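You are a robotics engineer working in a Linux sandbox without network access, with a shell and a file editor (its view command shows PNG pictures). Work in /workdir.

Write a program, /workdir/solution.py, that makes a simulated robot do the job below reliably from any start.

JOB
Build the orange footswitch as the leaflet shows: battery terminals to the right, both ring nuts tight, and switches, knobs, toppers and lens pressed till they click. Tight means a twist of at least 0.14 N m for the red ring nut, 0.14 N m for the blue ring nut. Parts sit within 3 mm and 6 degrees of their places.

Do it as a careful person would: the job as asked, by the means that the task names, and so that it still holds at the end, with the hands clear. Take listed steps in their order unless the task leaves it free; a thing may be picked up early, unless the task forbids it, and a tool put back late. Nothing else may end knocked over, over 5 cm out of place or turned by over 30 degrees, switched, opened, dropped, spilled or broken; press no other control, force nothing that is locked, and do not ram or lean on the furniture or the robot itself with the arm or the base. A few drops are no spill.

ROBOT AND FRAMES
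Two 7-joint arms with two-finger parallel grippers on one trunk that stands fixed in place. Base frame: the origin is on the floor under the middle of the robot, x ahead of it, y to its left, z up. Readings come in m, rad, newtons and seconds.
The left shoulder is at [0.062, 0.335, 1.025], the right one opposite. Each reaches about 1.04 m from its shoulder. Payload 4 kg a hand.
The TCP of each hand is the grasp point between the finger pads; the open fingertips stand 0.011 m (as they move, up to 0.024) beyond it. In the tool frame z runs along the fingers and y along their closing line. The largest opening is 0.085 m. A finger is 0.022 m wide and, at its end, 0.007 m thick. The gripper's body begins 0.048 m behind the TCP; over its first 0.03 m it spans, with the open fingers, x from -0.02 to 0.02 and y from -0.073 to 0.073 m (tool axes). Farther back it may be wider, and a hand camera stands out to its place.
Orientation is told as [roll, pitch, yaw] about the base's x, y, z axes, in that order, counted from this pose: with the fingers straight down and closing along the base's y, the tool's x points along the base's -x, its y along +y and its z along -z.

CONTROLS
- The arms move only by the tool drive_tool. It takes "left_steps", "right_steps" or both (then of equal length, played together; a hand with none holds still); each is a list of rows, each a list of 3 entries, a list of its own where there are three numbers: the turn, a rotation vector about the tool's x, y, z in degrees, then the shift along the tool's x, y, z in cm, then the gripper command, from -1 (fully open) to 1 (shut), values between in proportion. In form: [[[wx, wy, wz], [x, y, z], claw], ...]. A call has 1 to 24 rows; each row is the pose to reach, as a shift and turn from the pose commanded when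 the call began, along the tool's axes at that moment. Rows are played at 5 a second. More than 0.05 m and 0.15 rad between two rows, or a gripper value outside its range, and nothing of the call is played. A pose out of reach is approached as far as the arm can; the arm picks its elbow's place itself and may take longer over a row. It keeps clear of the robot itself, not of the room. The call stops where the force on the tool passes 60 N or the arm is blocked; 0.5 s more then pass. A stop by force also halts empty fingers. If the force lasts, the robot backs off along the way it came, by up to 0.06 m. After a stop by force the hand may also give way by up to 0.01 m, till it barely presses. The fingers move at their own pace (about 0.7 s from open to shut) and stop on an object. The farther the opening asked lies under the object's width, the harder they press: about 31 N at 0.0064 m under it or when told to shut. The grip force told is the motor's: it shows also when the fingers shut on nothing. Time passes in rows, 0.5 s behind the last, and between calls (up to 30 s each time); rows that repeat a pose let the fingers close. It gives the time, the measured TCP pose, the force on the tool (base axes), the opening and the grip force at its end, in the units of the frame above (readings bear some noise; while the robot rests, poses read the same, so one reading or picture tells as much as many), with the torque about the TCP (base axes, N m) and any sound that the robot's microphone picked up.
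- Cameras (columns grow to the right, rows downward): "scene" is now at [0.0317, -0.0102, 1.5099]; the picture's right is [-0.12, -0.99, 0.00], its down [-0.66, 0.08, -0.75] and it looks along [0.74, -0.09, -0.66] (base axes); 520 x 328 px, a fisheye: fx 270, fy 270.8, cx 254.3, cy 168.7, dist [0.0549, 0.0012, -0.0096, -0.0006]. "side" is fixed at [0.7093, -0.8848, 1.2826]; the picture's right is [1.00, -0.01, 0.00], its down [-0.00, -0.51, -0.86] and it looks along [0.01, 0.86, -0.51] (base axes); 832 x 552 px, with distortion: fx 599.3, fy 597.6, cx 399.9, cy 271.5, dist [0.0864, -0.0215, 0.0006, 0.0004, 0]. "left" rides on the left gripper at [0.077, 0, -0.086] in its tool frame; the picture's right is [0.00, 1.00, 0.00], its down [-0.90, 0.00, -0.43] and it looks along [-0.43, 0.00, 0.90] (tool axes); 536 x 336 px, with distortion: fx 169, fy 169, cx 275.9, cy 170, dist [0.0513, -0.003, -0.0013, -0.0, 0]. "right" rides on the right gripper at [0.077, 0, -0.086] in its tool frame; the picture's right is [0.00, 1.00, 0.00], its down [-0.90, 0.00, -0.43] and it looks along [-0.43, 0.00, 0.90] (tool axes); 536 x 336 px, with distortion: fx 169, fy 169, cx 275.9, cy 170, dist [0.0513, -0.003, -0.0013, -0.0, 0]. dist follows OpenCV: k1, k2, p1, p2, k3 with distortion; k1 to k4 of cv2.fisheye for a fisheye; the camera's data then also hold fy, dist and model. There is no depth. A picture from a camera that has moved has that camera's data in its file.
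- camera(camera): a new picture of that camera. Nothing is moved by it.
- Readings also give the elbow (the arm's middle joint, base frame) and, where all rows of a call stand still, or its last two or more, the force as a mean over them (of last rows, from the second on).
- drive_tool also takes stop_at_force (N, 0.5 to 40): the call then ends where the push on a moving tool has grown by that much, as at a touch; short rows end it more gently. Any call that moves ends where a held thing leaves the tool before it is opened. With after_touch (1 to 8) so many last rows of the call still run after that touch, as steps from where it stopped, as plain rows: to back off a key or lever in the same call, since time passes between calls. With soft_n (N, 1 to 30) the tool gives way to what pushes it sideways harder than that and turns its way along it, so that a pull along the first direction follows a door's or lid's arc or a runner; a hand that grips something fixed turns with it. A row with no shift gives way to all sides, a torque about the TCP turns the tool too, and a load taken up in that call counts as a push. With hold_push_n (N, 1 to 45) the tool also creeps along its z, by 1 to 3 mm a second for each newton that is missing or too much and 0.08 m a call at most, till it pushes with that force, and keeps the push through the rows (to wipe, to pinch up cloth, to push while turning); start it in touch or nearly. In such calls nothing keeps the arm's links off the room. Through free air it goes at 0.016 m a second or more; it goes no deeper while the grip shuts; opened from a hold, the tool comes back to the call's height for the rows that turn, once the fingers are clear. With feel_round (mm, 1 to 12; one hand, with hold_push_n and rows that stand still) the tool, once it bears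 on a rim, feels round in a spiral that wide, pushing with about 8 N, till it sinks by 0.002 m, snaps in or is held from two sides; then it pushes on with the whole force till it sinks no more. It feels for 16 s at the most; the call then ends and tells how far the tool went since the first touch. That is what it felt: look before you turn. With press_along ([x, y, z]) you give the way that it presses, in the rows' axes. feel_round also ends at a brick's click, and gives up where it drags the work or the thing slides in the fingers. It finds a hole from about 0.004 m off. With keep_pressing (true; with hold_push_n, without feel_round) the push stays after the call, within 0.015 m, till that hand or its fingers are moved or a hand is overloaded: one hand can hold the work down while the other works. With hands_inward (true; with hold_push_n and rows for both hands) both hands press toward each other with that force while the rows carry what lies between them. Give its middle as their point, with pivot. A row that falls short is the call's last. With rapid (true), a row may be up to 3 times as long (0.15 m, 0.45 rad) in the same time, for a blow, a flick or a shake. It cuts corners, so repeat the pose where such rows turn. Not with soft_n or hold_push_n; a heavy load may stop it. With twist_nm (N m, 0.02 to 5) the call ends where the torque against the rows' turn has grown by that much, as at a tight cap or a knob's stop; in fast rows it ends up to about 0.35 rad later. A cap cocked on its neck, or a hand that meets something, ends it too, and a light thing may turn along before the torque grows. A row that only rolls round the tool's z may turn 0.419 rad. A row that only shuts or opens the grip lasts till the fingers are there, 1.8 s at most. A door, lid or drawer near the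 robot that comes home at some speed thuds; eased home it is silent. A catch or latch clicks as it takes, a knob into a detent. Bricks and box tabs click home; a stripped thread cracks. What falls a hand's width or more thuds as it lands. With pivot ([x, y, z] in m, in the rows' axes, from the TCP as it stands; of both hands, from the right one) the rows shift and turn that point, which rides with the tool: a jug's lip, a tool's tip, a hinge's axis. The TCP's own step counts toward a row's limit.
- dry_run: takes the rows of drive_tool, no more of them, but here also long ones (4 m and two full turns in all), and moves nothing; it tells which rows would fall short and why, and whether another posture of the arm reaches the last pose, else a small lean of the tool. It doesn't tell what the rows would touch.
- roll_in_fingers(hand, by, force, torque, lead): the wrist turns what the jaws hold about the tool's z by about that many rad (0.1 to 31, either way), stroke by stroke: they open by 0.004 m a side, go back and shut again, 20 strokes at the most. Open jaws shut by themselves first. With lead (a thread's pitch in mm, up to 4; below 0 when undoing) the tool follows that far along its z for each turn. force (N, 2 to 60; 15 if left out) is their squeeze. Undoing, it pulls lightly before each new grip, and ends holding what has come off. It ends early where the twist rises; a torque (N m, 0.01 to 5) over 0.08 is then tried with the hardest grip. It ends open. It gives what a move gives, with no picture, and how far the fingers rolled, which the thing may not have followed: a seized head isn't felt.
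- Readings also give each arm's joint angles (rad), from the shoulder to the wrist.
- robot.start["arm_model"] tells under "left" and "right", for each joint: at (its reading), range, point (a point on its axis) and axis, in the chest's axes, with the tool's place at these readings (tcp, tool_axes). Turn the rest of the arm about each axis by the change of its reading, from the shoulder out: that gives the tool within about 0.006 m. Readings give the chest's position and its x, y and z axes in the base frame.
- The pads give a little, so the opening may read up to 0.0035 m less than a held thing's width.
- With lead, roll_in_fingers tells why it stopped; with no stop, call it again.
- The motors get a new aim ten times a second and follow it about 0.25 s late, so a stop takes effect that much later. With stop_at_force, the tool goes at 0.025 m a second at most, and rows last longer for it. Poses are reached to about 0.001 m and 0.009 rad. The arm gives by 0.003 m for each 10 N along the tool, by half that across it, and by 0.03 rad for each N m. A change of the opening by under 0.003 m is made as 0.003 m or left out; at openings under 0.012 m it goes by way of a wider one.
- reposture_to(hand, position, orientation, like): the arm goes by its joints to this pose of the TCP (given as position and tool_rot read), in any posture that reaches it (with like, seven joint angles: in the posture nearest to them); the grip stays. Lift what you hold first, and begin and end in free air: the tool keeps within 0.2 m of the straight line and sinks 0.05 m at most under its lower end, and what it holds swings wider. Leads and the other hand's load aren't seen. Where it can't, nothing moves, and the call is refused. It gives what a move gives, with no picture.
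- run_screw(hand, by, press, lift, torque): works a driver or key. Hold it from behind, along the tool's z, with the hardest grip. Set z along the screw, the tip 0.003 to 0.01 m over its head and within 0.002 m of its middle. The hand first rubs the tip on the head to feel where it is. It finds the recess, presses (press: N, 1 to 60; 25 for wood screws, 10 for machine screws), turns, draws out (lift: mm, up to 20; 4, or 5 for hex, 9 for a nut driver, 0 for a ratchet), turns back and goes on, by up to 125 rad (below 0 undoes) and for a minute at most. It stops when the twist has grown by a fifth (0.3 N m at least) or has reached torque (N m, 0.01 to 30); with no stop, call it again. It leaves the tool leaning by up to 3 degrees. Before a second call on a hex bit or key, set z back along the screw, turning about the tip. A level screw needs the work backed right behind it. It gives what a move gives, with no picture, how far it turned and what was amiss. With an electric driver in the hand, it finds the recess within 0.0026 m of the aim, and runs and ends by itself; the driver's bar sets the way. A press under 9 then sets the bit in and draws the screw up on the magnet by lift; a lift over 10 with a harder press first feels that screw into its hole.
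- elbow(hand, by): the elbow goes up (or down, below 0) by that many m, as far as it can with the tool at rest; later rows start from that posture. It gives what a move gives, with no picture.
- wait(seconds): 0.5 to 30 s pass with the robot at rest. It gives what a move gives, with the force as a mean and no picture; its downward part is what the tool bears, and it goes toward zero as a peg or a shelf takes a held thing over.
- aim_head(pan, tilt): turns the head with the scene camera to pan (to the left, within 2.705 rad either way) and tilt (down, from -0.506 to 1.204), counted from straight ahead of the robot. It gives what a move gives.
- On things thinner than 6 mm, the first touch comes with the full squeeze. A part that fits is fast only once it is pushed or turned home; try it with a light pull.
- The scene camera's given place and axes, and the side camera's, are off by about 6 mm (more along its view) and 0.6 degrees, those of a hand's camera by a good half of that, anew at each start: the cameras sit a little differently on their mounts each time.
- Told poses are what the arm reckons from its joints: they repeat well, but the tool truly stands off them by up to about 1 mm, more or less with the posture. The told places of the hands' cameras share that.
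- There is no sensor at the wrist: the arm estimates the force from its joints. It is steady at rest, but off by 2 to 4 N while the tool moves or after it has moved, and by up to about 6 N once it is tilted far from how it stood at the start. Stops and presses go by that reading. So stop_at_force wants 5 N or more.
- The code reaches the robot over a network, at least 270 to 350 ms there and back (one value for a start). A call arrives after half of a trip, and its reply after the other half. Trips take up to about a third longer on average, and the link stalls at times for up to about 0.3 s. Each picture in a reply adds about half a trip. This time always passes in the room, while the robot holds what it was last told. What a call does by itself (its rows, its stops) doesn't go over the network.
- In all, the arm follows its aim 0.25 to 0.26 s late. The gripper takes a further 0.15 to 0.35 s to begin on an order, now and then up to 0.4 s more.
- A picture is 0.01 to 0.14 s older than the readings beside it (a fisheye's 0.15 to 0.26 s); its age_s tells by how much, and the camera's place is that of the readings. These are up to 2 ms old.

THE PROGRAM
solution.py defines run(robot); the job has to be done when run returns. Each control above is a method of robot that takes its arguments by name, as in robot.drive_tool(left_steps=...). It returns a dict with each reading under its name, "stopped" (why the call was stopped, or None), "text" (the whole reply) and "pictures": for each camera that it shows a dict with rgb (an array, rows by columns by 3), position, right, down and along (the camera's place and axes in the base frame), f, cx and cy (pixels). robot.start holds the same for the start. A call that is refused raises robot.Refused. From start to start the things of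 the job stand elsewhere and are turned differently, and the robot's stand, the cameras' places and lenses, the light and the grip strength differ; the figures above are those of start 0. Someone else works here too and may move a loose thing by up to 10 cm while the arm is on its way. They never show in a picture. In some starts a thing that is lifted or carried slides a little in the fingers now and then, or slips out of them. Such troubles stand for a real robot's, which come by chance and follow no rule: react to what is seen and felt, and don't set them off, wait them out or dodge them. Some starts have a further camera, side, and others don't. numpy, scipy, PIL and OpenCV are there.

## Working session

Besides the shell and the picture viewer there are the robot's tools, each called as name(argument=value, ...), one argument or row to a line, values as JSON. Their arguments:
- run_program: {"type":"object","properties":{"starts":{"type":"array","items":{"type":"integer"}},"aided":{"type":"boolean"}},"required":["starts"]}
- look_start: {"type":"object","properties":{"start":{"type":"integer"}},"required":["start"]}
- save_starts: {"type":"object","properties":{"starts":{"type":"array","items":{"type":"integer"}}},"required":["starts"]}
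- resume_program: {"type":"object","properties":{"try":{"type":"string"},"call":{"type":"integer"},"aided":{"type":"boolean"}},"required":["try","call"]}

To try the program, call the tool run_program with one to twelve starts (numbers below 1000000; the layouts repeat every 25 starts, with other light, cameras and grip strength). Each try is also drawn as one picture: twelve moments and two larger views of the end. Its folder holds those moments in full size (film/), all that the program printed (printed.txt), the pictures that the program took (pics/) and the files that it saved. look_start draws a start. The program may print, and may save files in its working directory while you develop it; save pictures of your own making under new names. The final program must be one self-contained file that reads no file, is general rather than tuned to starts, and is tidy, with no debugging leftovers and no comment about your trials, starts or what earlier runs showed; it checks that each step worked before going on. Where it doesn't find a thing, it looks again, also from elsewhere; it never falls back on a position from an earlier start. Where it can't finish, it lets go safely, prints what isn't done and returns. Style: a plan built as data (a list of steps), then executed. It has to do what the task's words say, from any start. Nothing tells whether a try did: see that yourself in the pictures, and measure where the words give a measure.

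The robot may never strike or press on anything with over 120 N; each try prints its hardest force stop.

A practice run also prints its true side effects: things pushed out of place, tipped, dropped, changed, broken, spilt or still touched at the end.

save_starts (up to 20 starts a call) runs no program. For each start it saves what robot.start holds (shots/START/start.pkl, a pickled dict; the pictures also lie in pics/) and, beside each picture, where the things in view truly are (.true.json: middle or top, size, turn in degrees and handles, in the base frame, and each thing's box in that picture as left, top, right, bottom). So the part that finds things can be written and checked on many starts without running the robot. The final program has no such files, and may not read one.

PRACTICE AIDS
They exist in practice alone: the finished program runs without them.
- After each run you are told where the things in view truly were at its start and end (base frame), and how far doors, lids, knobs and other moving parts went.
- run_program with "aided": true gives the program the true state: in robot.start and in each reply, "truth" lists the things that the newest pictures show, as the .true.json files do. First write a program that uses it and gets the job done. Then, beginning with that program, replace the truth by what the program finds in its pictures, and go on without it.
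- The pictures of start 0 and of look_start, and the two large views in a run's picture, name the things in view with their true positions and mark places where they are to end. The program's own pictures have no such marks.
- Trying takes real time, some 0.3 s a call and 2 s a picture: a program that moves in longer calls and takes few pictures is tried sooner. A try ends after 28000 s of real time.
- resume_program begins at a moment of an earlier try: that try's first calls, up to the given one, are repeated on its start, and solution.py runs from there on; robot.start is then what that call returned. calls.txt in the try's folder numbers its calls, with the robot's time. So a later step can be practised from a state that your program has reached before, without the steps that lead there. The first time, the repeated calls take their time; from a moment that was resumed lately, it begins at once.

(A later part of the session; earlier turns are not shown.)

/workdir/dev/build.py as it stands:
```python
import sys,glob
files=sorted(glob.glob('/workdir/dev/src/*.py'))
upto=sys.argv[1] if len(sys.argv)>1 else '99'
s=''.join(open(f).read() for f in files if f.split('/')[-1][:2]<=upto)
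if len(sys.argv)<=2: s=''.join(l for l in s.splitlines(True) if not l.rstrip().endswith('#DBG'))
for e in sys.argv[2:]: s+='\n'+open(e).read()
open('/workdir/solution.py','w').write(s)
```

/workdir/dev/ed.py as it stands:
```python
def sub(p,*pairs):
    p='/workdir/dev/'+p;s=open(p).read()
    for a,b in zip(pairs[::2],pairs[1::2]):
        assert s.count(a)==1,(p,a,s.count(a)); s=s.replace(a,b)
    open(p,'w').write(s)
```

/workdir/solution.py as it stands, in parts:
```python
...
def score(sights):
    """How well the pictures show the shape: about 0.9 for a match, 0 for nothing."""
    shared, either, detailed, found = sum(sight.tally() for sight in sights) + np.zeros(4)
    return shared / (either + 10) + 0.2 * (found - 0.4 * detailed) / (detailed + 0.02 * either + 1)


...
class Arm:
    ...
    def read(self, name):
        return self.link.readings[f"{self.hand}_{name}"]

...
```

```bash
cd /workdir/dev; python3 build.py; python3 lint.py; cd ..; awk 'length>120{print FILENAME": "FNR": "length}' solution.py; grep -n "DBG\|DEBUG\|NOTE(\|open(\|pickle\|truth" solution.py; diff dev/old/solution_032.py solution.py | grep -c '^[<>]'; diff dev/old/solution_032.py solution.py | grep '^>' | cut -c1-130; cp solution.py dev/old/solution_036.py; cp -r dev/src dev/old/src_v8
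```

```text
undefined set()
once []
attrs stored only set()
long [794]
blank [] [16]
solution.py: 794: 121
89
> TABLE_DROP, TABLE_FRONT, STAND_HEIGHT = 12 * MM, -209 * MM, 8 * MM
>     @functools.cached_property
>     def lift(self):
>         """How much to brighten each pixel where the ground is dim, so that only what is darker still looks dark."""
>         level = np.maximum(cv2.GaussianBlur(self.rgb.max(-1), (0, 0), 0.6), ~self.free)
>         return np.maximum(0.85 / (cv2.morphologyEx(level, cv2.MORPH_CLOSE, np.ones((37, 37))) + 0.01), 1)
> 
>             elif colour == "dark":
>                 self.maps[colour] = likeness(smooth * self.lift[..., None], colour)
>             if colour == "dark":
>                 profile *= self.view.at(self.view.lift, uv)[:, None, None]
> def apart_from(old, points, distance):
>     """The points that lie at least this far aside of all the old ones."""
>     return [point for point in points if all(np.linalg.norm((point - other)[:2]) > distance for other in old)]
> 
> 
>         self.level, self.front = plate[2, 3], plate[0, 3] + TABLE_FRONT
>         strength = self.mosaic(kinds[0].colour, views, X)
>         strength *= (X[..., 0] > self.front + 0.012) & (X[..., 0] < 0.97) & (self.cloth.at(X) < self.level)
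>         strength *= known.widened(3).at(X) == 0
>         # A patch that is too large may be a thing that touches something else, so its core is tried as well.
>         for threshold in (0.28, 0.6, 0.85):
>             mask = cv2.morphologyEx((strength > threshold).astype(np.uint8), cv2.MORPH_CLOSE, gap)
>             count, labels = cv2.connectedComponents(mask)
>             for n in np.flatnonzero(np.bincount(labels.ravel(), minlength=count) * step ** 2 > least)[1:]:
>                 middle, sides, _ = cv2.minAreaRect((X[labels == n][:, :2] / MM).astype(np.float32))
>                 if min(sides) > 4 and max(sides) * MM < most:
>                     middles.append(np.r_[middle, 0] * MM)
>                     strength[labels == n] = 0
>         """Fits a guessed pose on the level, as resting on uneven ground, and freely; returns the best with its score."""
>         level = resting = slide(P, sights, (reach, 4, 3, 2))
>         handicaps = [(0, resting), (0.1 if even else 0.02, nudged(resting, x))] + [(0.03, level)] * (not even)
>         return max(((score(sights(Q)) - handicap, Q) for handicap, Q in handicaps), key=first)
>             overhangs = P[0, 3] < self.front + 6 * MM
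>             return kind.steady * (P[2, 2] < 0.8) + 0.025 * (P[2, 2] < -0.95) + 0.06 * clashes + 0.5 * overhangs
>         """Looks for all things whose place isn't known, at the patches of their colour and where they last were:
>         in all views together, then in each by itself."""
>                     middles = apart_from(tried, self.patches([t.kind for t in lost], group, support), 8 * MM)
>                     middles += apart_from(tried + middles, [t.trace for t in lost if t.trace is not None], 0.02)
> # The costs of one more move, of mounting a thing straight from an uncertain pose, and of a pick in a tight spot.
> MOVE_COST, DOUBT, TIGHT = 10, 30, 18
> # How much wider than a thing the fingers may open (mm).
> SPARES = (12, 8, 5)
> # How far the pads may be skewed against a thing's sides (degrees) and, in a tight spot, slid along them (mm).
> SKEWS, SLIDES = (0, -7, 7, -14, 14, -20, 20, -26, 26), (0, -6, 6)
> # Pictures from above overstate how high cloth reaches, but it is at least this high over the board.
> CLOTH_HEIGHT = 28 * MM
>         self.cloth = Relief(np.minimum(scene.cloth.cells, np.float32(scene.level + CLOTH_HEIGHT)))
>     def costs(self, poses, rise, strain, headroom=0.05, dodges=((0, 0),), grips=None):
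>         leans = np.array([pose(slid * MM * EX, turn(skew * DEG * EX)) for skew, slid in dodges])
>         cost = strain * tilt ** 2 + np.tile(np.square(dodges) @ [0.03, 0.2], len(spins)) + 20 * T[..., 2, 1] ** 2
>             for relief, weight, most in ((self.near, 1, 6), (self.scene.cloth, 0.2, 40), (self.cloth, 1.5, 40)):
>                 cost[chosen] += weight * np.clip((overlap(T[chosen], wide, relief) - need) / MM + 0.5, 0, most)
>     def picks(self, skews=(0,), slides=(0,)):
>         kind, here, dodges = self.kind, self.here, list(itertools.product(skews, slides))
>         cost, tools = (a[0] for a in self.costs(here[None], rise, 0.0015, dodges=dodges))
>             if start.min() > TIGHT:
>                 start, skewed = self.picks(SKEWS, SLIDES)
```

```bash
cd /workdir/dev; grep -n "Fits a guessed pose" -r src; python3 lint.py | tail -5; wc -l ../solution.py
```

```text
src/25_scene.py:231:        """Fits a guessed pose on the level, as resting on uneven ground, and freely; returns the best with its score."""
undefined set()
once []
attrs stored only set()
long [794]
blank [] [16]
1986 ../solution.py
```

```bash
cd /workdir/dev; python3 - <<'E'
from ed import sub
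sub('src/25_scene.py','"""Fits a guessed pose on the level, as resting on uneven ground, and freely; returns the best with its score."""','"""Fits a guessed pose on the level, as resting on uneven ground, and freely; returns the best and its score."""')
E
python3 build.py; python3 lint.py; cp ../solution.py old/solution_036.py; rm -rf old/src_v8; cp -r src old/src_v8; python3 -c "import ast;ast.parse(open('/workdir/solution.py').read())"; sed -n 1,40p ../solution.py; grep -n "open(\|pickle\|truth\|RESUME\|UPTO" ../solution.py
```

```text
undefined set()
once []
attrs stored only set()
long []
blank [] [16]
"""Builds the orange footswitch with two arms and their hand cameras.

make_plan() lists the leaflet's steps and Builder carries them out. For each part it fits a model to
close pictures, plans a grip (by way of the board if the part has to be turned or handed on), mounts
the part, and checks the result: by sight if it is laid, by its click if it is pressed, and by twist and
height if it is screwed down.
"""
import collections
import functools
import itertools
import re

import cv2
import numpy as np
from scipy.optimize import linear_sum_assignment, linprog
from scipy.spatial import ConvexHull
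from scipy.spatial.transform import Rotation

# ------------------------------------------------------------------ geometry

MM = 0.001
DEG = np.pi / 180
EX, EY, EZ = np.eye(3)
HANDS = ("left", "right")


def first(pair):
    return pair[0]


def unit(v):
    return np.asarray(v, float) / (np.linalg.norm(v, axis=-1, keepdims=True) + 1e-12)


def turn(w):
    """Rotation matrix of a rotation vector."""
    return cv2.Rodrigues(np.asarray(w, float))[0]


def turn_of(R):
```

run_program(
  starts=[11012,11013,11014,11015,11016,11017,11018,11019,11020,11021,11022,11023],
)

```text
start 11012: the program ran to its end; ended at 1543 s after 569 calls; force stops 0; side effects: none; picture: runs/036_start11012/film.png
truly, at the start (base frame, m): green battery middle [0.772, 0.347, 0.765], turned 143.0 degrees; nylon washer middle [0.786, -0.24, 0.766], turned -90.0 degrees; nylon washer middle [0.786, -0.32, 0.766], turned -90.0 degrees; circuit card middle [0.681, 0.16, 0.781], turned -90.0 degrees; orange cover middle [0.863, 0.109, 0.77], turned 85.0 degrees; red stomp switch middle [0.679, 0.319, 0.767], turned 34.0 degrees; red ring nut middle [0.66, -0.235, 0.761], turned -27.0 degrees; red switch topper middle [0.603, -0.164, 0.763], turned -148.0 degrees; blue stomp switch middle [0.644, 0.357, 0.761], turned 88.0 degrees; blue ring nut middle [0.667, -0.292, 0.761], turned -97.0 degrees; blue switch topper middle [0.595, -0.305, 0.763], turned -152.0 degrees; fluted knob middle [0.776, -0.39, 0.766], turned 176.0 degrees; fluted knob middle [0.741, -0.41, 0.766], turned -90.0 degrees; fluted knob middle [0.708, -0.394, 0.766], turned -171.0 degrees; yellow lens middle [0.622, -0.364, 0.763], turned -70.0 degrees; footswitch plate middle [0.696, -0.05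, 0.772], turned -90.0 degrees
truly, at the end (base frame, m): green battery middle [0.697, -0.05, 0.769], turned -90.0 degrees; nylon washer middle [0.697, 0.016, 0.801], turned -68.0 degrees; nylon washer middle [0.696, -0.119, 0.801], turned -10.0 degrees; circuit card middle [0.697, -0.051, 0.797], turned -90.0 degrees; orange cover middle [0.697, -0.052, 0.78], turned -90.0 degrees; red stomp switch middle [0.697, 0.017, 0.798], turned 90.0 degrees; red ring nut middle [0.697, 0.017, 0.807], turned -4.0 degrees; red switch topper middle [0.697, 0.017, 0.821], turned -139.0 degrees; blue stomp switch middle [0.697, -0.119, 0.798], turned 0.0 degrees; blue ring nut middle [0.697, -0.119, 0.807], turned -66.0 degrees; blue switch topper middle [0.697, -0.119, 0.821], turned -136.0 degrees; fluted knob middle [0.705, -0.079, 0.81], turned -136.0 degrees; fluted knob middle [0.705, -0.051, 0.81], turned -27.0 degrees; fluted knob middle [0.705, -0.023, 0.81], turned -167.0 degrees; yellow lens middle [0.682, -0.051, 0.807], turned 40.0 degrees; teal t-shirt middle [0.684, 0.492, 0.788], its own corners (two of the hem, then the upper outer ends) [[0.692, 0.398, 0.748], [0.665, 0.502, 0.747], [0.813, 0.411, 0.757], [0.624, 0.422, 0.746]], the middle of its top edge [0.716, 0.602, 0.75], 12% lying open
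Setback with the cover: the right hand can't get a view of [0.6  0.24 0.78]
The footswitch is built.

start 11013: the program ran to its end; ended at 1372 s after 532 calls; force stops 0; side effects: none; picture: runs/036_start11013/film.png
truly, at the start (base frame, m): green battery middle [0.772, 0.333, 0.765], turned 162.0 degrees; nylon washer middle [0.786, -0.24, 0.766], turned -90.0 degrees; nylon washer middle [0.786, -0.32, 0.766], turned -90.0 degrees; circuit card middle [0.681, 0.16, 0.781], turned -90.0 degrees; orange cover middle [0.842, -0.004, 0.775], turned 125.0 degrees; red stomp switch middle [0.721, 0.31, 0.782], turned -90.0 degrees; red ring nut middle [0.69, -0.246, 0.761], turned -174.0 degrees; red switch topper middle [0.673, -0.198, 0.763], turned 26.0 degrees; blue stomp switch middle [0.665, 0.34, 0.767], turned 146.0 degrees; blue ring nut middle [0.693, -0.331, 0.761], turned 29.0 degrees; blue switch topper middle [0.575, -0.309, 0.763], turned 73.0 degrees; fluted knob middle [0.792, -0.364, 0.766], turned 92.0 degrees; fluted knob middle [0.734, -0.393, 0.766], turned 152.0 degrees; fluted knob middle [0.64, -0.414, 0.766], turned -10.0 degrees; yellow lens middle [0.611, -0.377, 0.763], turned 59.0 degrees; footswitch plate middle [0.696, -0.05, 0.772], turned -90.0 degrees
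truly, at the end (base frame, m): green battery middle [0.697, -0.05, 0.769], turned -90.0 degrees; nylon washer middle [0.697, -0.119, 0.801], turned -70.0 degrees; nylon washer middle [0.697, 0.017, 0.801], turned -115.0 degrees; circuit card middle [0.698, -0.051, 0.797], turned -90.0 degrees; orange cover middle [0.697, -0.051, 0.78], turned -90.0 degrees; red stomp switch middle [0.697, 0.017, 0.798], turned -90.0 degrees; red ring nut middle [0.697, 0.017, 0.807], turned -144.0 degrees; red switch topper middle [0.697, 0.017, 0.821], turned 52.0 degrees; blue stomp switch middle [0.697, -0.119, 0.798], turned -1.0 degrees; blue ring nut middle [0.697, -0.119, 0.807], turned 59.0 degrees; blue switch topper middle [0.697, -0.119, 0.821], turned 93.0 degrees; fluted knob middle [0.706, -0.079, 0.81], turned 46.0 degrees; fluted knob middle [0.706, -0.023, 0.81], turned -165.0 degrees; fluted knob middle [0.706, -0.051, 0.81], turned -47.0 degrees; yellow lens middle [0.683, -0.051, 0.807], turned 47.0 degrees; teal t-shirt middle [0.684, 0.491, 0.789], its own corners (two of the hem, then the upper outer ends) [[0.692, 0.398, 0.748], [0.665, 0.502, 0.747], [0.813, 0.411, 0.757], [0.624, 0.422, 0.746]], the middle of its top edge [0.716, 0.602, 0.75], 12% lying open
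The footswitch is built.

start 11014: the program ran to its end; ended at 1880 s after 731 calls; force stops 0; side effects: none; picture: runs/036_start11014/film.png
truly, at the start (base frame, m): green battery middle [0.786, 0.255, 0.765], turned -90.0 degrees; nylon washer middle [0.786, -0.29, 0.766], turned -90.0 degrees; nylon washer middle [0.786, -0.37, 0.766], turned -90.0 degrees; circuit card middle [0.681, 0.11, 0.781], turned -90.0 degrees; orange cover middle [0.839, -0.008, 0.774], turned -85.0 degrees; red stomp switch middle [0.747, 0.318, 0.76], turned 90.0 degrees; red ring nut middle [0.698, -0.251, 0.761], turned -7.0 degrees; red switch topper middle [0.626, -0.334, 0.763], turned -170.0 degrees; blue stomp switch middle [0.616, 0.272, 0.767], turned -134.0 degrees; blue ring nut middle [0.733, -0.366, 0.761], turned 110.0 degrees; blue switch topper middle [0.605, -0.39, 0.763], turned 49.0 degrees; fluted knob middle [0.84, -0.509, 0.754], turned -88.0 degrees; fluted knob middle [0.703, -0.419, 0.766], turned 41.0 degrees; fluted knob middle [0.682, -0.475, 0.766], turned 87.0 degrees; yellow lens middle [0.661, -0.422, 0.763], turned 98.0 degrees; footswitch plate middle [0.696, -0.1, 0.772], turned -90.0 degrees
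truly, at the end (base frame, m): green battery middle [0.697, -0.1, 0.769], turned -90.0 degrees; nylon washer middle [0.696, -0.169, 0.801], turned -69.0 degrees; nylon washer middle [0.697, -0.033, 0.801], turned 5.0 degrees; circuit card middle [0.697, -0.101, 0.797], turned -90.0 degrees; orange cover middle [0.696, -0.101, 0.78], turned -90.0 degrees; red stomp switch middle [0.697, -0.033, 0.798], turned 180.0 degrees; red ring nut middle [0.697, -0.033, 0.807], turned 19.0 degrees; red switch topper middle [0.697, -0.033, 0.821], turned -144.0 degrees; blue stomp switch middle [0.696, -0.169, 0.798], turned 0.0 degrees; blue ring nut middle [0.696, -0.169, 0.807], turned 134.0 degrees; blue switch topper middle [0.696, -0.169, 0.821], turned 66.0 degrees; fluted knob middle [0.705, -0.101, 0.81], turned 110.0 degrees; fluted knob middle [0.705, -0.073, 0.81], turned 51.0 degrees; fluted knob middle [0.705, -0.129, 0.81], turned 111.0 degrees; yellow lens middle [0.682, -0.101, 0.807], turned 149.0 degrees; teal t-shirt middle [0.684, 0.441, 0.789], its own corners (two of the hem, then the upper outer ends) [[0.692, 0.348, 0.748], [0.665, 0.452, 0.747], [0.813, 0.361, 0.757], [0.624, 0.372, 0.746]], the middle of its top edge [0.716, 0.552, 0.75], 12% lying open
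Setback with the card: the card slipped in the fingers
Setback with the cover: the cover slipped in the fingers
The footswitch is built.

start 11015: the program ran to its end; ended at 1574 s after 594 calls; force stops 0; side effects: none; picture: runs/036_start11015/film.png
truly, at the start (base frame, m): green battery middle [0.758, 0.283, 0.765], turned -162.0 degrees; nylon washer middle [0.786, -0.29, 0.766], turned -90.0 degrees; nylon washer middle [0.786, -0.37, 0.766], turned -90.0 degrees; circuit card middle [0.681, 0.11, 0.781], turned -90.0 degrees; orange cover middle [0.84, 0.0, 0.774], turned 100.0 degrees; red stomp switch middle [0.668, 0.317, 0.755], turned 157.0 degrees; red ring nut middle [0.718, -0.275, 0.761], turned 55.0 degrees; red switch topper middle [0.64, -0.243, 0.763], turned -32.0 degrees; blue stomp switch middle [0.611, 0.23, 0.767], turned -42.0 degrees; blue ring nut middle [0.735, -0.338, 0.761], turned -176.0 degrees; blue switch topper middle [0.604, -0.35, 0.763], turned -92.0 degrees; fluted knob middle [0.803, -0.448, 0.766], turned 69.0 degrees; fluted knob middle [0.749, -0.429, 0.766], turned -157.0 degrees; fluted knob middle [0.697, -0.426, 0.766], turned -125.0 degrees; yellow lens middle [0.652, -0.487, 0.763], turned 26.0 degrees; footswitch plate middle [0.696, -0.1, 0.772], turned -90.0 degrees
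truly, at the end (base frame, m): green battery middle [0.697, -0.099, 0.769], turned -90.0 degrees; nylon washer middle [0.696, -0.032, 0.801], turned -65.0 degrees; nylon washer middle [0.696, -0.168, 0.801], turned -142.0 degrees; circuit card middle [0.696, -0.1, 0.797], turned -91.0 degrees; orange cover middle [0.696, -0.1, 0.78], turned -90.0 degrees; red stomp switch middle [0.697, -0.032, 0.798], turned 0.0 degrees; red ring nut middle [0.697, -0.032, 0.807], turned 80.0 degrees; red switch topper middle [0.697, -0.032, 0.821], turned -30.0 degrees; blue stomp switch middle [0.696, -0.168, 0.798], turned 0.0 degrees; blue ring nut middle [0.696, -0.168, 0.807], turned -174.0 degrees; blue switch topper middle [0.696, -0.168, 0.821], turned -69.0 degrees; fluted knob middle [0.705, -0.072, 0.81], turned 67.0 degrees; fluted knob middle [0.704, -0.1, 0.81], turned -87.0 degrees; fluted knob middle [0.704, -0.128, 0.81], turned -89.0 degrees; yellow lens middle [0.681, -0.1, 0.807], turned 71.0 degrees; teal t-shirt middle [0.684, 0.441, 0.788], its own corners (two of the hem, then the upper outer ends) [[0.692, 0.348, 0.748], [0.665, 0.452, 0.747], [0.813, 0.361, 0.757], [0.624, 0.372, 0.746]], the middle of its top edge [0.716, 0.552, 0.75], 12% lying open
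The footswitch is built.

start 11016: the program ran to its end; ended at 1478 s after 573 calls; force stops 0; side effects: none; picture: runs/036_start11016/film.png
truly, at the start (base frame, m): green battery middle [0.786, 0.305, 0.765], turned -90.0 degrees; nylon washer middle [0.786, -0.24, 0.766], turned -90.0 degrees; nylon washer middle [0.786, -0.32, 0.766], turned -90.0 degrees; circuit card middle [0.681, 0.16, 0.781], turned -90.0 degrees; orange cover middle [0.856, 0.192, 0.774], turned -35.0 degrees; red stomp switch middle [0.737, 0.343, 0.767], turned 106.0 degrees; red ring nut middle [0.73, -0.289, 0.761], turned 70.0 degrees; red switch topper middle [0.597, -0.202, 0.763], turned -160.0 degrees; blue stomp switch middle [0.572, 0.364, 0.759], turned 160.0 degrees; blue ring nut middle [0.677, -0.356, 0.761], turned 29.0 degrees; blue switch topper middle [0.553, -0.355, 0.763], turned 157.0 degrees; fluted knob middle [0.796, -0.41, 0.766], turned -90.0 degrees; fluted knob middle [0.745, -0.4, 0.766], turned -83.0 degrees; fluted knob middle [0.686, -0.41, 0.766], turned -90.0 degrees; yellow lens middle [0.623, -0.384, 0.763], turned -176.0 degrees; footswitch plate middle [0.696, -0.05, 0.772], turned -90.0 degrees
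truly, at the end (base frame, m): green battery middle [0.697, -0.05, 0.769], turned -90.0 degrees; nylon washer middle [0.696, -0.118, 0.801], turned -63.0 degrees; nylon washer middle [0.696, 0.018, 0.801], turned -68.0 degrees; circuit card middle [0.696, -0.05, 0.797], turned -90.0 degrees; orange cover middle [0.696, -0.05, 0.78], turned -90.0 degrees; red stomp switch middle [0.696, 0.018, 0.798], turned 90.0 degrees; red ring nut middle [0.696, 0.018, 0.807], turned 103.0 degrees; red switch topper middle [0.696, 0.018, 0.821], turned -143.0 degrees; blue stomp switch middle [0.697, -0.118, 0.798], turned 90.0 degrees; blue ring nut middle [0.697, -0.118, 0.807], turned 51.0 degrees; blue switch topper middle [0.697, -0.118, 0.821], turned 143.0 degrees; fluted knob middle [0.704, -0.05, 0.81], turned -16.0 degrees; fluted knob middle [0.704, -0.022, 0.81], turned -77.0 degrees; fluted knob middle [0.704, -0.078, 0.81], turned -120.0 degrees; yellow lens middle [0.681, -0.05, 0.807], turned -158.0 degrees; teal t-shirt middle [0.684, 0.491, 0.788], its own corners (two of the hem, then the upper outer ends) [[0.692, 0.398, 0.748], [0.665, 0.502, 0.747], [0.813, 0.411, 0.757], [0.624, 0.422, 0.746]], the middle of its top edge [0.716, 0.602, 0.75], 12% lying open
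The footswitch is built.

start 11017: the program ran to its end; ended at 1395 s after 529 calls; force stops 0; side effects: none; picture: runs/036_start11017/film.png
truly, at the start (base frame, m): green battery middle [0.786, 0.305, 0.765], turned -90.0 degrees; nylon washer middle [0.786, -0.24, 0.766], turned -90.0 degrees; nylon washer middle [0.786, -0.32, 0.766], turned -90.0 degrees; circuit card middle [0.681, 0.16, 0.781], turned -90.0 degrees; orange cover middle [0.871, 0.17, 0.772], turned 135.0 degrees; red stomp switch middle [0.721, 0.31, 0.782], turned -90.0 degrees; red ring nut middle [0.744, -0.197, 0.761], turned 143.0 degrees; red switch topper middle [0.591, -0.256, 0.763], turned 162.0 degrees; blue stomp switch middle [0.681, 0.344, 0.767], turned 126.0 degrees; blue ring nut middle [0.673, -0.363, 0.761], turned 136.0 degrees; blue switch topper middle [0.587, -0.308, 0.763], turned 156.0 degrees; fluted knob middle [0.796, -0.41, 0.766], turned -90.0 degrees; fluted knob middle [0.741, -0.41, 0.766], turned -90.0 degrees; fluted knob middle [0.686, -0.41, 0.766], turned -90.0 degrees; yellow lens middle [0.56, -0.386, 0.763], turned 133.0 degrees; footswitch plate middle [0.696, -0.05, 0.772], turned -90.0 degrees
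truly, at the end (base frame, m): green battery middle [0.697, -0.05, 0.769], turned -90.0 degrees; nylon washer middle [0.697, 0.017, 0.801], turned -71.0 degrees; nylon washer middle [0.697, -0.119, 0.801], turned -3.0 degrees; circuit card middle [0.697, -0.05, 0.797], turned -90.0 degrees; orange cover middle [0.696, -0.051, 0.78], turned -90.0 degrees; red stomp switch middle [0.697, 0.018, 0.798], turned -1.0 degrees; red ring nut middle [0.697, 0.018, 0.807], turned 159.0 degrees; red switch topper middle [0.697, 0.018, 0.821], turned -180.0 degrees; blue stomp switch middle [0.696, -0.118, 0.798], turned 0.0 degrees; blue ring nut middle [0.696, -0.118, 0.807], turned 159.0 degrees; blue switch topper middle [0.696, -0.118, 0.821], turned 171.0 degrees; fluted knob middle [0.705, -0.05, 0.81], turned -17.0 degrees; fluted knob middle [0.705, -0.022, 0.81], turned -99.0 degrees; fluted knob middle [0.705, -0.078, 0.81], turned -55.0 degrees; yellow lens middle [0.682, -0.05, 0.807], turned 144.0 degrees; teal t-shirt middle [0.684, 0.491, 0.789], its own corners (two of the hem, then the upper outer ends) [[0.692, 0.398, 0.748], [0.665, 0.502, 0.747], [0.813, 0.411, 0.757], [0.624, 0.422, 0.746]], the middle of its top edge [0.716, 0.602, 0.75], 12% lying open
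The footswitch is built.

start 11018: the program ran to its end; ended at 1488 s after 573 calls; force stops 0; side effects: none; picture: runs/036_start11018/film.png
truly, at the start (base frame, m): green battery middle [0.804, 0.33, 0.765], turned -126.0 degrees; nylon washer middle [0.786, -0.24, 0.766], turned -90.0 degrees; nylon washer middle [0.786, -0.32, 0.766], turned -90.0 degrees; circuit card middle [0.681, 0.16, 0.781], turned -90.0 degrees; orange cover middle [0.848, 0.021, 0.773], turned -108.0 degrees; red stomp switch middle [0.654, 0.302, 0.767], turned -180.0 degrees; red ring nut middle [0.736, -0.273, 0.761], turned -33.0 degrees; red switch topper middle [0.586, -0.205, 0.763], turned -15.0 degrees; blue stomp switch middle [0.574, 0.247, 0.767], turned 120.0 degrees; blue ring nut middle [0.721, -0.32, 0.761], turned -90.0 degrees; blue switch topper middle [0.676, -0.298, 0.763], turned -28.0 degrees; fluted knob middle [0.759, -0.375, 0.766], turned 37.0 degrees; fluted knob middle [0.715, -0.405, 0.766], turned -39.0 degrees; fluted knob middle [0.572, -0.374, 0.766], turned -127.0 degrees; yellow lens middle [0.532, -0.405, 0.751], turned 119.0 degrees; footswitch plate middle [0.696, -0.05, 0.772], turned -90.0 degrees
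truly, at the end (base frame, m): green battery middle [0.697, -0.049, 0.769], turned -90.0 degrees; nylon washer middle [0.697, 0.018, 0.801], turned -68.0 degrees; nylon washer middle [0.698, -0.118, 0.801], turned -144.0 degrees; circuit card middle [0.697, -0.05, 0.797], turned -90.0 degrees; orange cover middle [0.697, -0.05, 0.78], turned -90.0 degrees; red stomp switch middle [0.697, 0.018, 0.798], turned 90.0 degrees; red ring nut middle [0.697, 0.018, 0.807], turned -23.0 degrees; red switch topper middle [0.697, 0.018, 0.821], turned -3.0 degrees; blue stomp switch middle [0.697, -0.118, 0.798], turned 0.0 degrees; blue ring nut middle [0.697, -0.118, 0.807], turned -77.0 degrees; blue switch topper middle [0.697, -0.118, 0.821], turned -16.0 degrees; fluted knob middle [0.705, -0.078, 0.81], turned 113.0 degrees; fluted knob middle [0.705, -0.05, 0.81], turned 81.0 degrees; fluted knob middle [0.706, -0.022, 0.81], turned -142.0 degrees; yellow lens middle [0.682, -0.05, 0.807], turned -75.0 degrees; teal t-shirt middle [0.684, 0.491, 0.789], its own corners (two of the hem, then the upper outer ends) [[0.692, 0.398, 0.748], [0.665, 0.502, 0.747], [0.813, 0.411, 0.757], [0.624, 0.422, 0.746]], the middle of its top edge [0.716, 0.602, 0.75], 12% lying open
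The footswitch is built.

start 11019: the program ran to its end; ended at 1635 s after 610 calls; force stops 0; side effects: none; picture: runs/036_start11019/film.png
truly, at the start (base frame, m): green battery middle [0.769, 0.346, 0.765], turned 114.0 degrees; nylon washer middle [0.786, -0.24, 0.766], turned -90.0 degrees; nylon washer middle [0.786, -0.32, 0.766], turned -90.0 degrees; circuit card middle [0.681, 0.16, 0.781], turned -90.0 degrees; orange cover middle [0.86, 0.147, 0.764], turned -90.0 degrees; red stomp switch middle [0.64, 0.348, 0.767], turned 107.0 degrees; red ring nut middle [0.7, -0.235, 0.761], turned -173.0 degrees; red switch topper middle [0.612, -0.259, 0.763], turned -165.0 degrees; blue stomp switch middle [0.583, 0.331, 0.767], turned -22.0 degrees; blue ring nut middle [0.716, -0.296, 0.761], turned 122.0 degrees; blue switch topper middle [0.549, -0.291, 0.763], turned -62.0 degrees; fluted knob middle [0.796, -0.372, 0.766], turned 8.0 degrees; fluted knob middle [0.725, -0.359, 0.766], turned -138.0 degrees; fluted knob middle [0.686, -0.41, 0.766], turned -90.0 degrees; yellow lens middle [0.587, -0.355, 0.763], turned -40.0 degrees; footswitch plate middle [0.696, -0.05, 0.772], turned -90.0 degrees
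truly, at the end (base frame, m): green battery middle [0.697, -0.05, 0.769], turned -90.0 degrees; nylon washer middle [0.698, -0.119, 0.801], turned -88.0 degrees; nylon washer middle [0.697, 0.017, 0.801], turned -111.0 degrees; circuit card middle [0.697, -0.051, 0.797], turned -90.0 degrees; orange cover middle [0.697, -0.05, 0.78], turned -90.0 degrees; red stomp switch middle [0.697, 0.017, 0.798], turned 90.0 degrees; red ring nut middle [0.697, 0.017, 0.807], turned -144.0 degrees; red switch topper middle [0.697, 0.017, 0.821], turned -144.0 degrees; blue stomp switch middle [0.697, -0.119, 0.798], turned 0.0 degrees; blue ring nut middle [0.697, -0.119, 0.807], turned 129.0 degrees; blue switch topper middle [0.697, -0.119, 0.821], turned -60.0 degrees; fluted knob middle [0.705, -0.023, 0.81], turned 32.0 degrees; fluted knob middle [0.705, -0.051, 0.81], turned -142.0 degrees; fluted knob middle [0.705, -0.079, 0.81], turned -44.0 degrees; yellow lens middle [0.682, -0.051, 0.807], turned 54.0 degrees; teal t-shirt middle [0.684, 0.491, 0.789], its own corners (two of the hem, then the upper outer ends) [[0.692, 0.398, 0.748], [0.665, 0.502, 0.747], [0.813, 0.411, 0.757], [0.624, 0.422, 0.746]], the middle of its top edge [0.716, 0.602, 0.75], 12% lying open
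The footswitch is built.

start 11020: the program ran to its end; ended at 1856 s after 757 calls; force stops 0; side effects: none; picture: runs/036_start11020/film.png
truly, at the start (base frame, m): green battery middle [0.845, 0.303, 0.758], turned 89.0 degrees; nylon washer middle [0.786, -0.24, 0.766], turned -90.0 degrees; nylon washer middle [0.786, -0.32, 0.766], turned -90.0 degrees; circuit card middle [0.681, 0.16, 0.781], turned -90.0 degrees; orange cover middle [0.837, 0.012, 0.775], turned 116.0 degrees; red stomp switch middle [0.793, 0.361, 0.759], turned 147.0 degrees; red ring nut middle [0.721, -0.24, 0.761], turned -90.0 degrees; red switch topper middle [0.507, -0.246, 0.751], turned -28.0 degrees; blue stomp switch middle [0.641, 0.348, 0.767], turned 108.0 degrees; blue ring nut middle [0.73, -0.291, 0.761], turned -139.0 degrees; blue switch topper middle [0.691, -0.373, 0.763], turned 92.0 degrees; fluted knob middle [0.79, -0.396, 0.766], turned 148.0 degrees; fluted knob middle [0.707, -0.421, 0.766], turned 72.0 degrees; fluted knob middle [0.62, -0.389, 0.766], turned -54.0 degrees; yellow lens middle [0.531, -0.34, 0.751], turned -102.0 degrees; footswitch plate middle [0.696, -0.05, 0.772], turned -90.0 degrees
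truly, at the end (base frame, m): green battery middle [0.697, -0.05, 0.769], turned -90.0 degrees; nylon washer middle [0.697, 0.017, 0.801], turned -54.0 degrees; nylon washer middle [0.696, -0.119, 0.801], turned -10.0 degrees; circuit card middle [0.697, -0.051, 0.797], turned -90.0 degrees; orange cover middle [0.696, -0.051, 0.78], turned -90.0 degrees; red stomp switch middle [0.696, 0.017, 0.798], turned -180.0 degrees; red ring nut middle [0.696, 0.017, 0.807], turned -73.0 degrees; red switch topper middle [0.696, 0.017, 0.821], turned 167.0 degrees; blue stomp switch middle [0.697, -0.119, 0.798], turned 0.0 degrees; blue ring nut middle [0.697, -0.119, 0.807], turned -121.0 degrees; blue switch topper middle [0.697, -0.119, 0.821], turned 108.0 degrees; fluted knob middle [0.705, -0.079, 0.81], turned 160.0 degrees; fluted knob middle [0.705, -0.023, 0.81], turned 76.0 degrees; fluted knob middle [0.705, -0.051, 0.81], turned -121.0 degrees; yellow lens middle [0.682, -0.051, 0.807], turned 172.0 degrees; teal t-shirt middle [0.684, 0.491, 0.789], its own corners (two of the hem, then the upper outer ends) [[0.692, 0.398, 0.748], [0.665, 0.502, 0.747], [0.813, 0.411, 0.757], [0.624, 0.422, 0.746]], the middle of its top edge [0.716, 0.602, 0.75], 12% lying open
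The footswitch is built.

start 11021: the program ran to its end; ended at 1683 s after 653 calls; force stops 0; side effects: none; picture: runs/036_start11021/film.png
truly, at the start (base frame, m): green battery middle [0.815, 0.34, 0.765], turned 25.0 degrees; nylon washer middle [0.786, -0.24, 0.766], turned -90.0 degrees; nylon washer middle [0.786, -0.32, 0.766], turned -90.0 degrees; circuit card middle [0.681, 0.16, 0.781], turned -90.0 degrees; orange cover middle [0.6, 0.075, 0.776], turned -93.0 degrees; red stomp switch middle [0.71, 0.373, 0.755], turned 80.0 degrees; red ring nut middle [0.723, -0.186, 0.761], turned -35.0 degrees; red switch topper middle [0.624, -0.246, 0.763], turned -42.0 degrees; blue stomp switch middle [0.583, 0.32, 0.767], turned 7.0 degrees; blue ring nut middle [0.718, -0.279, 0.761], turned -29.0 degrees; blue switch topper middle [0.548, -0.271, 0.763], turned -104.0 degrees; fluted knob middle [0.773, -0.414, 0.766], turned -165.0 degrees; fluted knob middle [0.674, -0.407, 0.766], turned 52.0 degrees; fluted knob middle [0.591, -0.419, 0.766], turned -170.0 degrees; yellow lens middle [0.568, -0.368, 0.763], turned 153.0 degrees; footswitch plate middle [0.696, -0.05, 0.772], turned -90.0 degrees
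truly, at the end (base frame, m): green battery middle [0.698, -0.05, 0.769], turned -90.0 degrees; nylon washer middle [0.696, -0.118, 0.801], turned -88.0 degrees; nylon washer middle [0.697, 0.018, 0.801], turned -91.0 degrees; circuit card middle [0.697, -0.049, 0.797], turned -90.0 degrees; orange cover middle [0.697, -0.05, 0.78], turned -90.0 degrees; red stomp switch middle [0.697, 0.018, 0.798], turned 90.0 degrees; red ring nut middle [0.697, 0.018, 0.807], turned -13.0 degrees; red switch topper middle [0.697, 0.018, 0.821], turned -28.0 degrees; blue stomp switch middle [0.697, -0.118, 0.798], turned 0.0 degrees; blue ring nut middle [0.697, -0.118, 0.807], turned -22.0 degrees; blue switch topper middle [0.697, -0.118, 0.821], turned 67.0 degrees; fluted knob middle [0.706, -0.077, 0.81], turned -136.0 degrees; fluted knob middle [0.705, -0.049, 0.81], turned 35.0 degrees; fluted knob middle [0.705, -0.021, 0.81], turned -96.0 degrees; yellow lens middle [0.682, -0.049, 0.807], turned 176.0 degrees; teal t-shirt middle [0.683, 0.492, 0.788], its own corners (two of the hem, then the upper outer ends) [[0.692, 0.397, 0.748], [0.665, 0.502, 0.747], [0.813, 0.411, 0.757], [0.624, 0.422, 0.746]], the middle of its top edge [0.716, 0.602, 0.75], 12% lying open
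Setback with the cover: the cover slipped in the fingers
The footswitch is built.

start 11022: the program ran to its end; ended at 1778 s after 716 calls; force stops 0; side effects: none; picture: runs/036_start11022/film.png
truly, at the start (base frame, m): green battery middle [0.815, 0.301, 0.765], turned -11.0 degrees; nylon washer middle [0.786, -0.24, 0.766], turned -90.0 degrees; nylon washer middle [0.786, -0.32, 0.766], turned -90.0 degrees; circuit card middle [0.681, 0.16, 0.781], turned -90.0 degrees; orange cover middle [0.847, 0.173, 0.772], turned 92.0 degrees; red stomp switch middle [0.739, 0.338, 0.767], turned 31.0 degrees; red ring nut middle [0.677, -0.193, 0.761], turned 31.0 degrees; red switch topper middle [0.563, -0.276, 0.763], turned -171.0 degrees; blue stomp switch middle [0.6, 0.36, 0.761], turned 161.0 degrees; blue ring nut middle [0.604, -0.318, 0.761], turned 127.0 degrees; blue switch topper middle [0.505, -0.348, 0.751], turned -3.0 degrees; fluted knob middle [0.778, -0.36, 0.766], turned 33.0 degrees; fluted knob middle [0.726, -0.36, 0.766], turned -80.0 degrees; fluted knob middle [0.66, -0.368, 0.766], turned 43.0 degrees; yellow lens middle [0.516, -0.377, 0.752], turned -170.0 degrees; footswitch plate middle [0.696, -0.05, 0.772], turned -90.0 degrees
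truly, at the end (base frame, m): green battery middle [0.697, -0.05, 0.769], turned -90.0 degrees; nylon washer middle [0.696, 0.018, 0.801], turned -63.0 degrees; nylon washer middle [0.696, -0.118, 0.801], turned -146.0 degrees; circuit card middle [0.697, -0.051, 0.797], turned -89.0 degrees; orange cover middle [0.696, -0.05, 0.78], turned -89.0 degrees; red stomp switch middle [0.696, 0.018, 0.798], turned 90.0 degrees; red ring nut middle [0.696, 0.018, 0.807], turned 60.0 degrees; red switch topper middle [0.696, 0.018, 0.821], turned -165.0 degrees; blue stomp switch middle [0.697, -0.118, 0.798], turned 90.0 degrees; blue ring nut middle [0.697, -0.118, 0.807], turned 148.0 degrees; blue switch topper middle [0.697, -0.118, 0.821], turned 21.0 degrees; fluted knob middle [0.705, -0.079, 0.81], turned 81.0 degrees; fluted knob middle [0.704, -0.023, 0.81], turned -90.0 degrees; fluted knob middle [0.705, -0.051, 0.81], turned -26.0 degrees; yellow lens middle [0.682, -0.051, 0.807], turned 30.0 degrees; teal t-shirt middle [0.684, 0.491, 0.789], its own corners (two of the hem, then the upper outer ends) [[0.692, 0.398, 0.748], [0.665, 0.502, 0.747], [0.813, 0.411, 0.757], [0.624, 0.422, 0.746]], the middle of its top edge [0.716, 0.602, 0.75], 12% lying open
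The footswitch is built.

start 11023: the program ran to its end; ended at 1434 s after 532 calls; force stops 0; side effects: none; picture: runs/036_start11023/film.png
truly, at the start (base frame, m): green battery middle [0.772, 0.381, 0.765], turned -3.0 degrees; nylon washer middle [0.786, -0.14, 0.766], turned -90.0 degrees; nylon washer middle [0.786, -0.22, 0.766], turned -90.0 degrees; circuit card middle [0.681, 0.26, 0.781], turned -90.0 degrees; orange cover middle [0.822, 0.199, 0.776], turned -99.0 degrees; red stomp switch middle [0.693, 0.479, 0.755], turned 92.0 degrees; red ring nut middle [0.674, -0.104, 0.761], turned -169.0 degrees; red switch topper middle [0.62, -0.064, 0.763], turned -114.0 degrees; blue stomp switch middle [0.569, 0.39, 0.767], turned -85.0 degrees; blue ring nut middle [0.674, -0.239, 0.761], turned 164.0 degrees; blue switch topper middle [0.598, -0.163, 0.763], turned -39.0 degrees; fluted knob middle [0.8, -0.278, 0.766], turned -103.0 degrees; fluted knob middle [0.722, -0.291, 0.766], turned -48.0 degrees; fluted knob middle [0.592, -0.303, 0.766], turned -49.0 degrees; yellow lens middle [0.557, -0.306, 0.763], turned -90.0 degrees; footswitch plate middle [0.696, 0.05, 0.772], turned -90.0 degrees
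truly, at the end (base frame, m): green battery middle [0.696, 0.049, 0.769], turned -90.0 degrees; nylon washer middle [0.697, 0.116, 0.801], turned -86.0 degrees; nylon washer middle [0.696, -0.019, 0.801], turned -84.0 degrees; circuit card middle [0.697, 0.048, 0.797], turned -90.0 degrees; orange cover middle [0.696, 0.048, 0.78], turned -90.0 degrees; red stomp switch middle [0.696, 0.117, 0.798], turned -180.0 degrees; red ring nut middle [0.696, 0.117, 0.807], turned -141.0 degrees; red switch topper middle [0.696, 0.117, 0.821], turned -95.0 degrees; blue stomp switch middle [0.697, -0.019, 0.798], turned 90.0 degrees; blue ring nut middle [0.697, -0.019, 0.807], turned -170.0 degrees; blue switch topper middle [0.697, -0.019, 0.821], turned -23.0 degrees; fluted knob middle [0.705, 0.02, 0.81], turned 1.0 degrees; fluted knob middle [0.705, 0.076, 0.81], turned 9.0 degrees; fluted knob middle [0.705, 0.048, 0.81], turned -97.0 degrees; yellow lens middle [0.682, 0.048, 0.807], turned -80.0 degrees; teal t-shirt middle [0.684, 0.591, 0.788], its own corners (two of the hem, then the upper outer ends) [[0.693, 0.497, 0.747], [0.665, 0.602, 0.747], [0.813, 0.511, 0.757], [0.624, 0.522, 0.746]], the middle of its top edge [0.716, 0.702, 0.75], 12% lying open
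The footswitch is built.
```

View /workdir/runs/036_start11014/film.png

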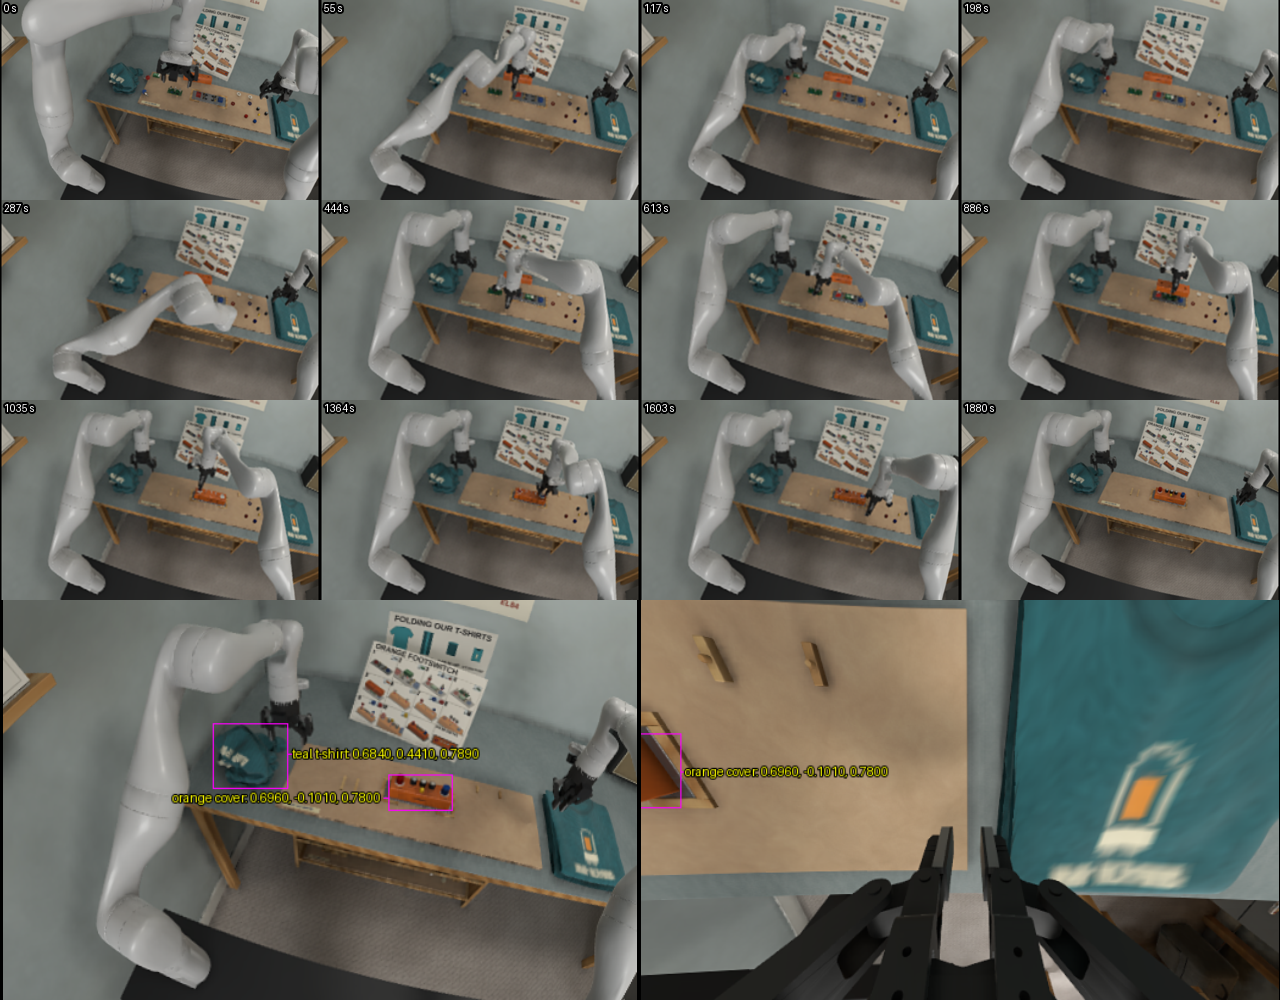

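```bash
cd /workdir/runs; ls 036_start11014; for d in 036_*; do echo "== $d"; cat $d/printed.txt; done; tail -30 036_start11014/calls.txt | cut -c1-200
```

```text
calls.txt
film
film.png
pics
printed.txt
solution.py
== 036_start11012
Setback with the cover: the right hand can't get a view of [0.6  0.24 0.78]
The footswitch is built.
== 036_start11013
The footswitch is built.
== 036_start11014
Setback with the card: the card slipped in the fingers
Setback with the cover: the cover slipped in the fingers
The footswitch is built.
== 036_start11015
The footswitch is built.
== 036_start11016
The footswitch is built.
== 036_start11017
The footswitch is built.
== 036_start11018
The footswitch is built.
== 036_start11019
The footswitch is built.
== 036_start11020
The footswitch is built.
== 036_start11021
Setback with the cover: the cover slipped in the fingers
The footswitch is built.
== 036_start11022
The footswitch is built.
== 036_start11023
The footswitch is built.
702 1820.0 s drive_tool
703 1823.9 s drive_tool
704 1824.2 s camera
705 1825.9 s drive_tool
706 1828.2 s drive_tool
707 1831.3 s drive_tool
708 1832.5 s drive_tool
709 1834.4 s drive_tool
710 1836.1 s drive_tool
711 1840.4 s drive_tool
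712 1840.8 s camera
713 1845.5 s drive_tool
714 1847.0 s elbow
715 1848.0 s drive_tool
716 1848.4 s camera
717 1851.8 s drive_tool
718 1852.2 s camera
719 1853.9 s drive_tool
720 1855.5 s drive_tool
721 1857.0 s drive_tool
722 1858.5 s drive_tool
723 1863.2 s drive_tool
724 1863.5 s camera
725 1865.1 s drive_tool
726 1867.8 s drive_tool
727 1870.9 s drive_tool
728 1872.1 s drive_tool
729 1873.9 s drive_tool
730 1875.6 s drive_tool
731 1879.5 s drive_tool
```

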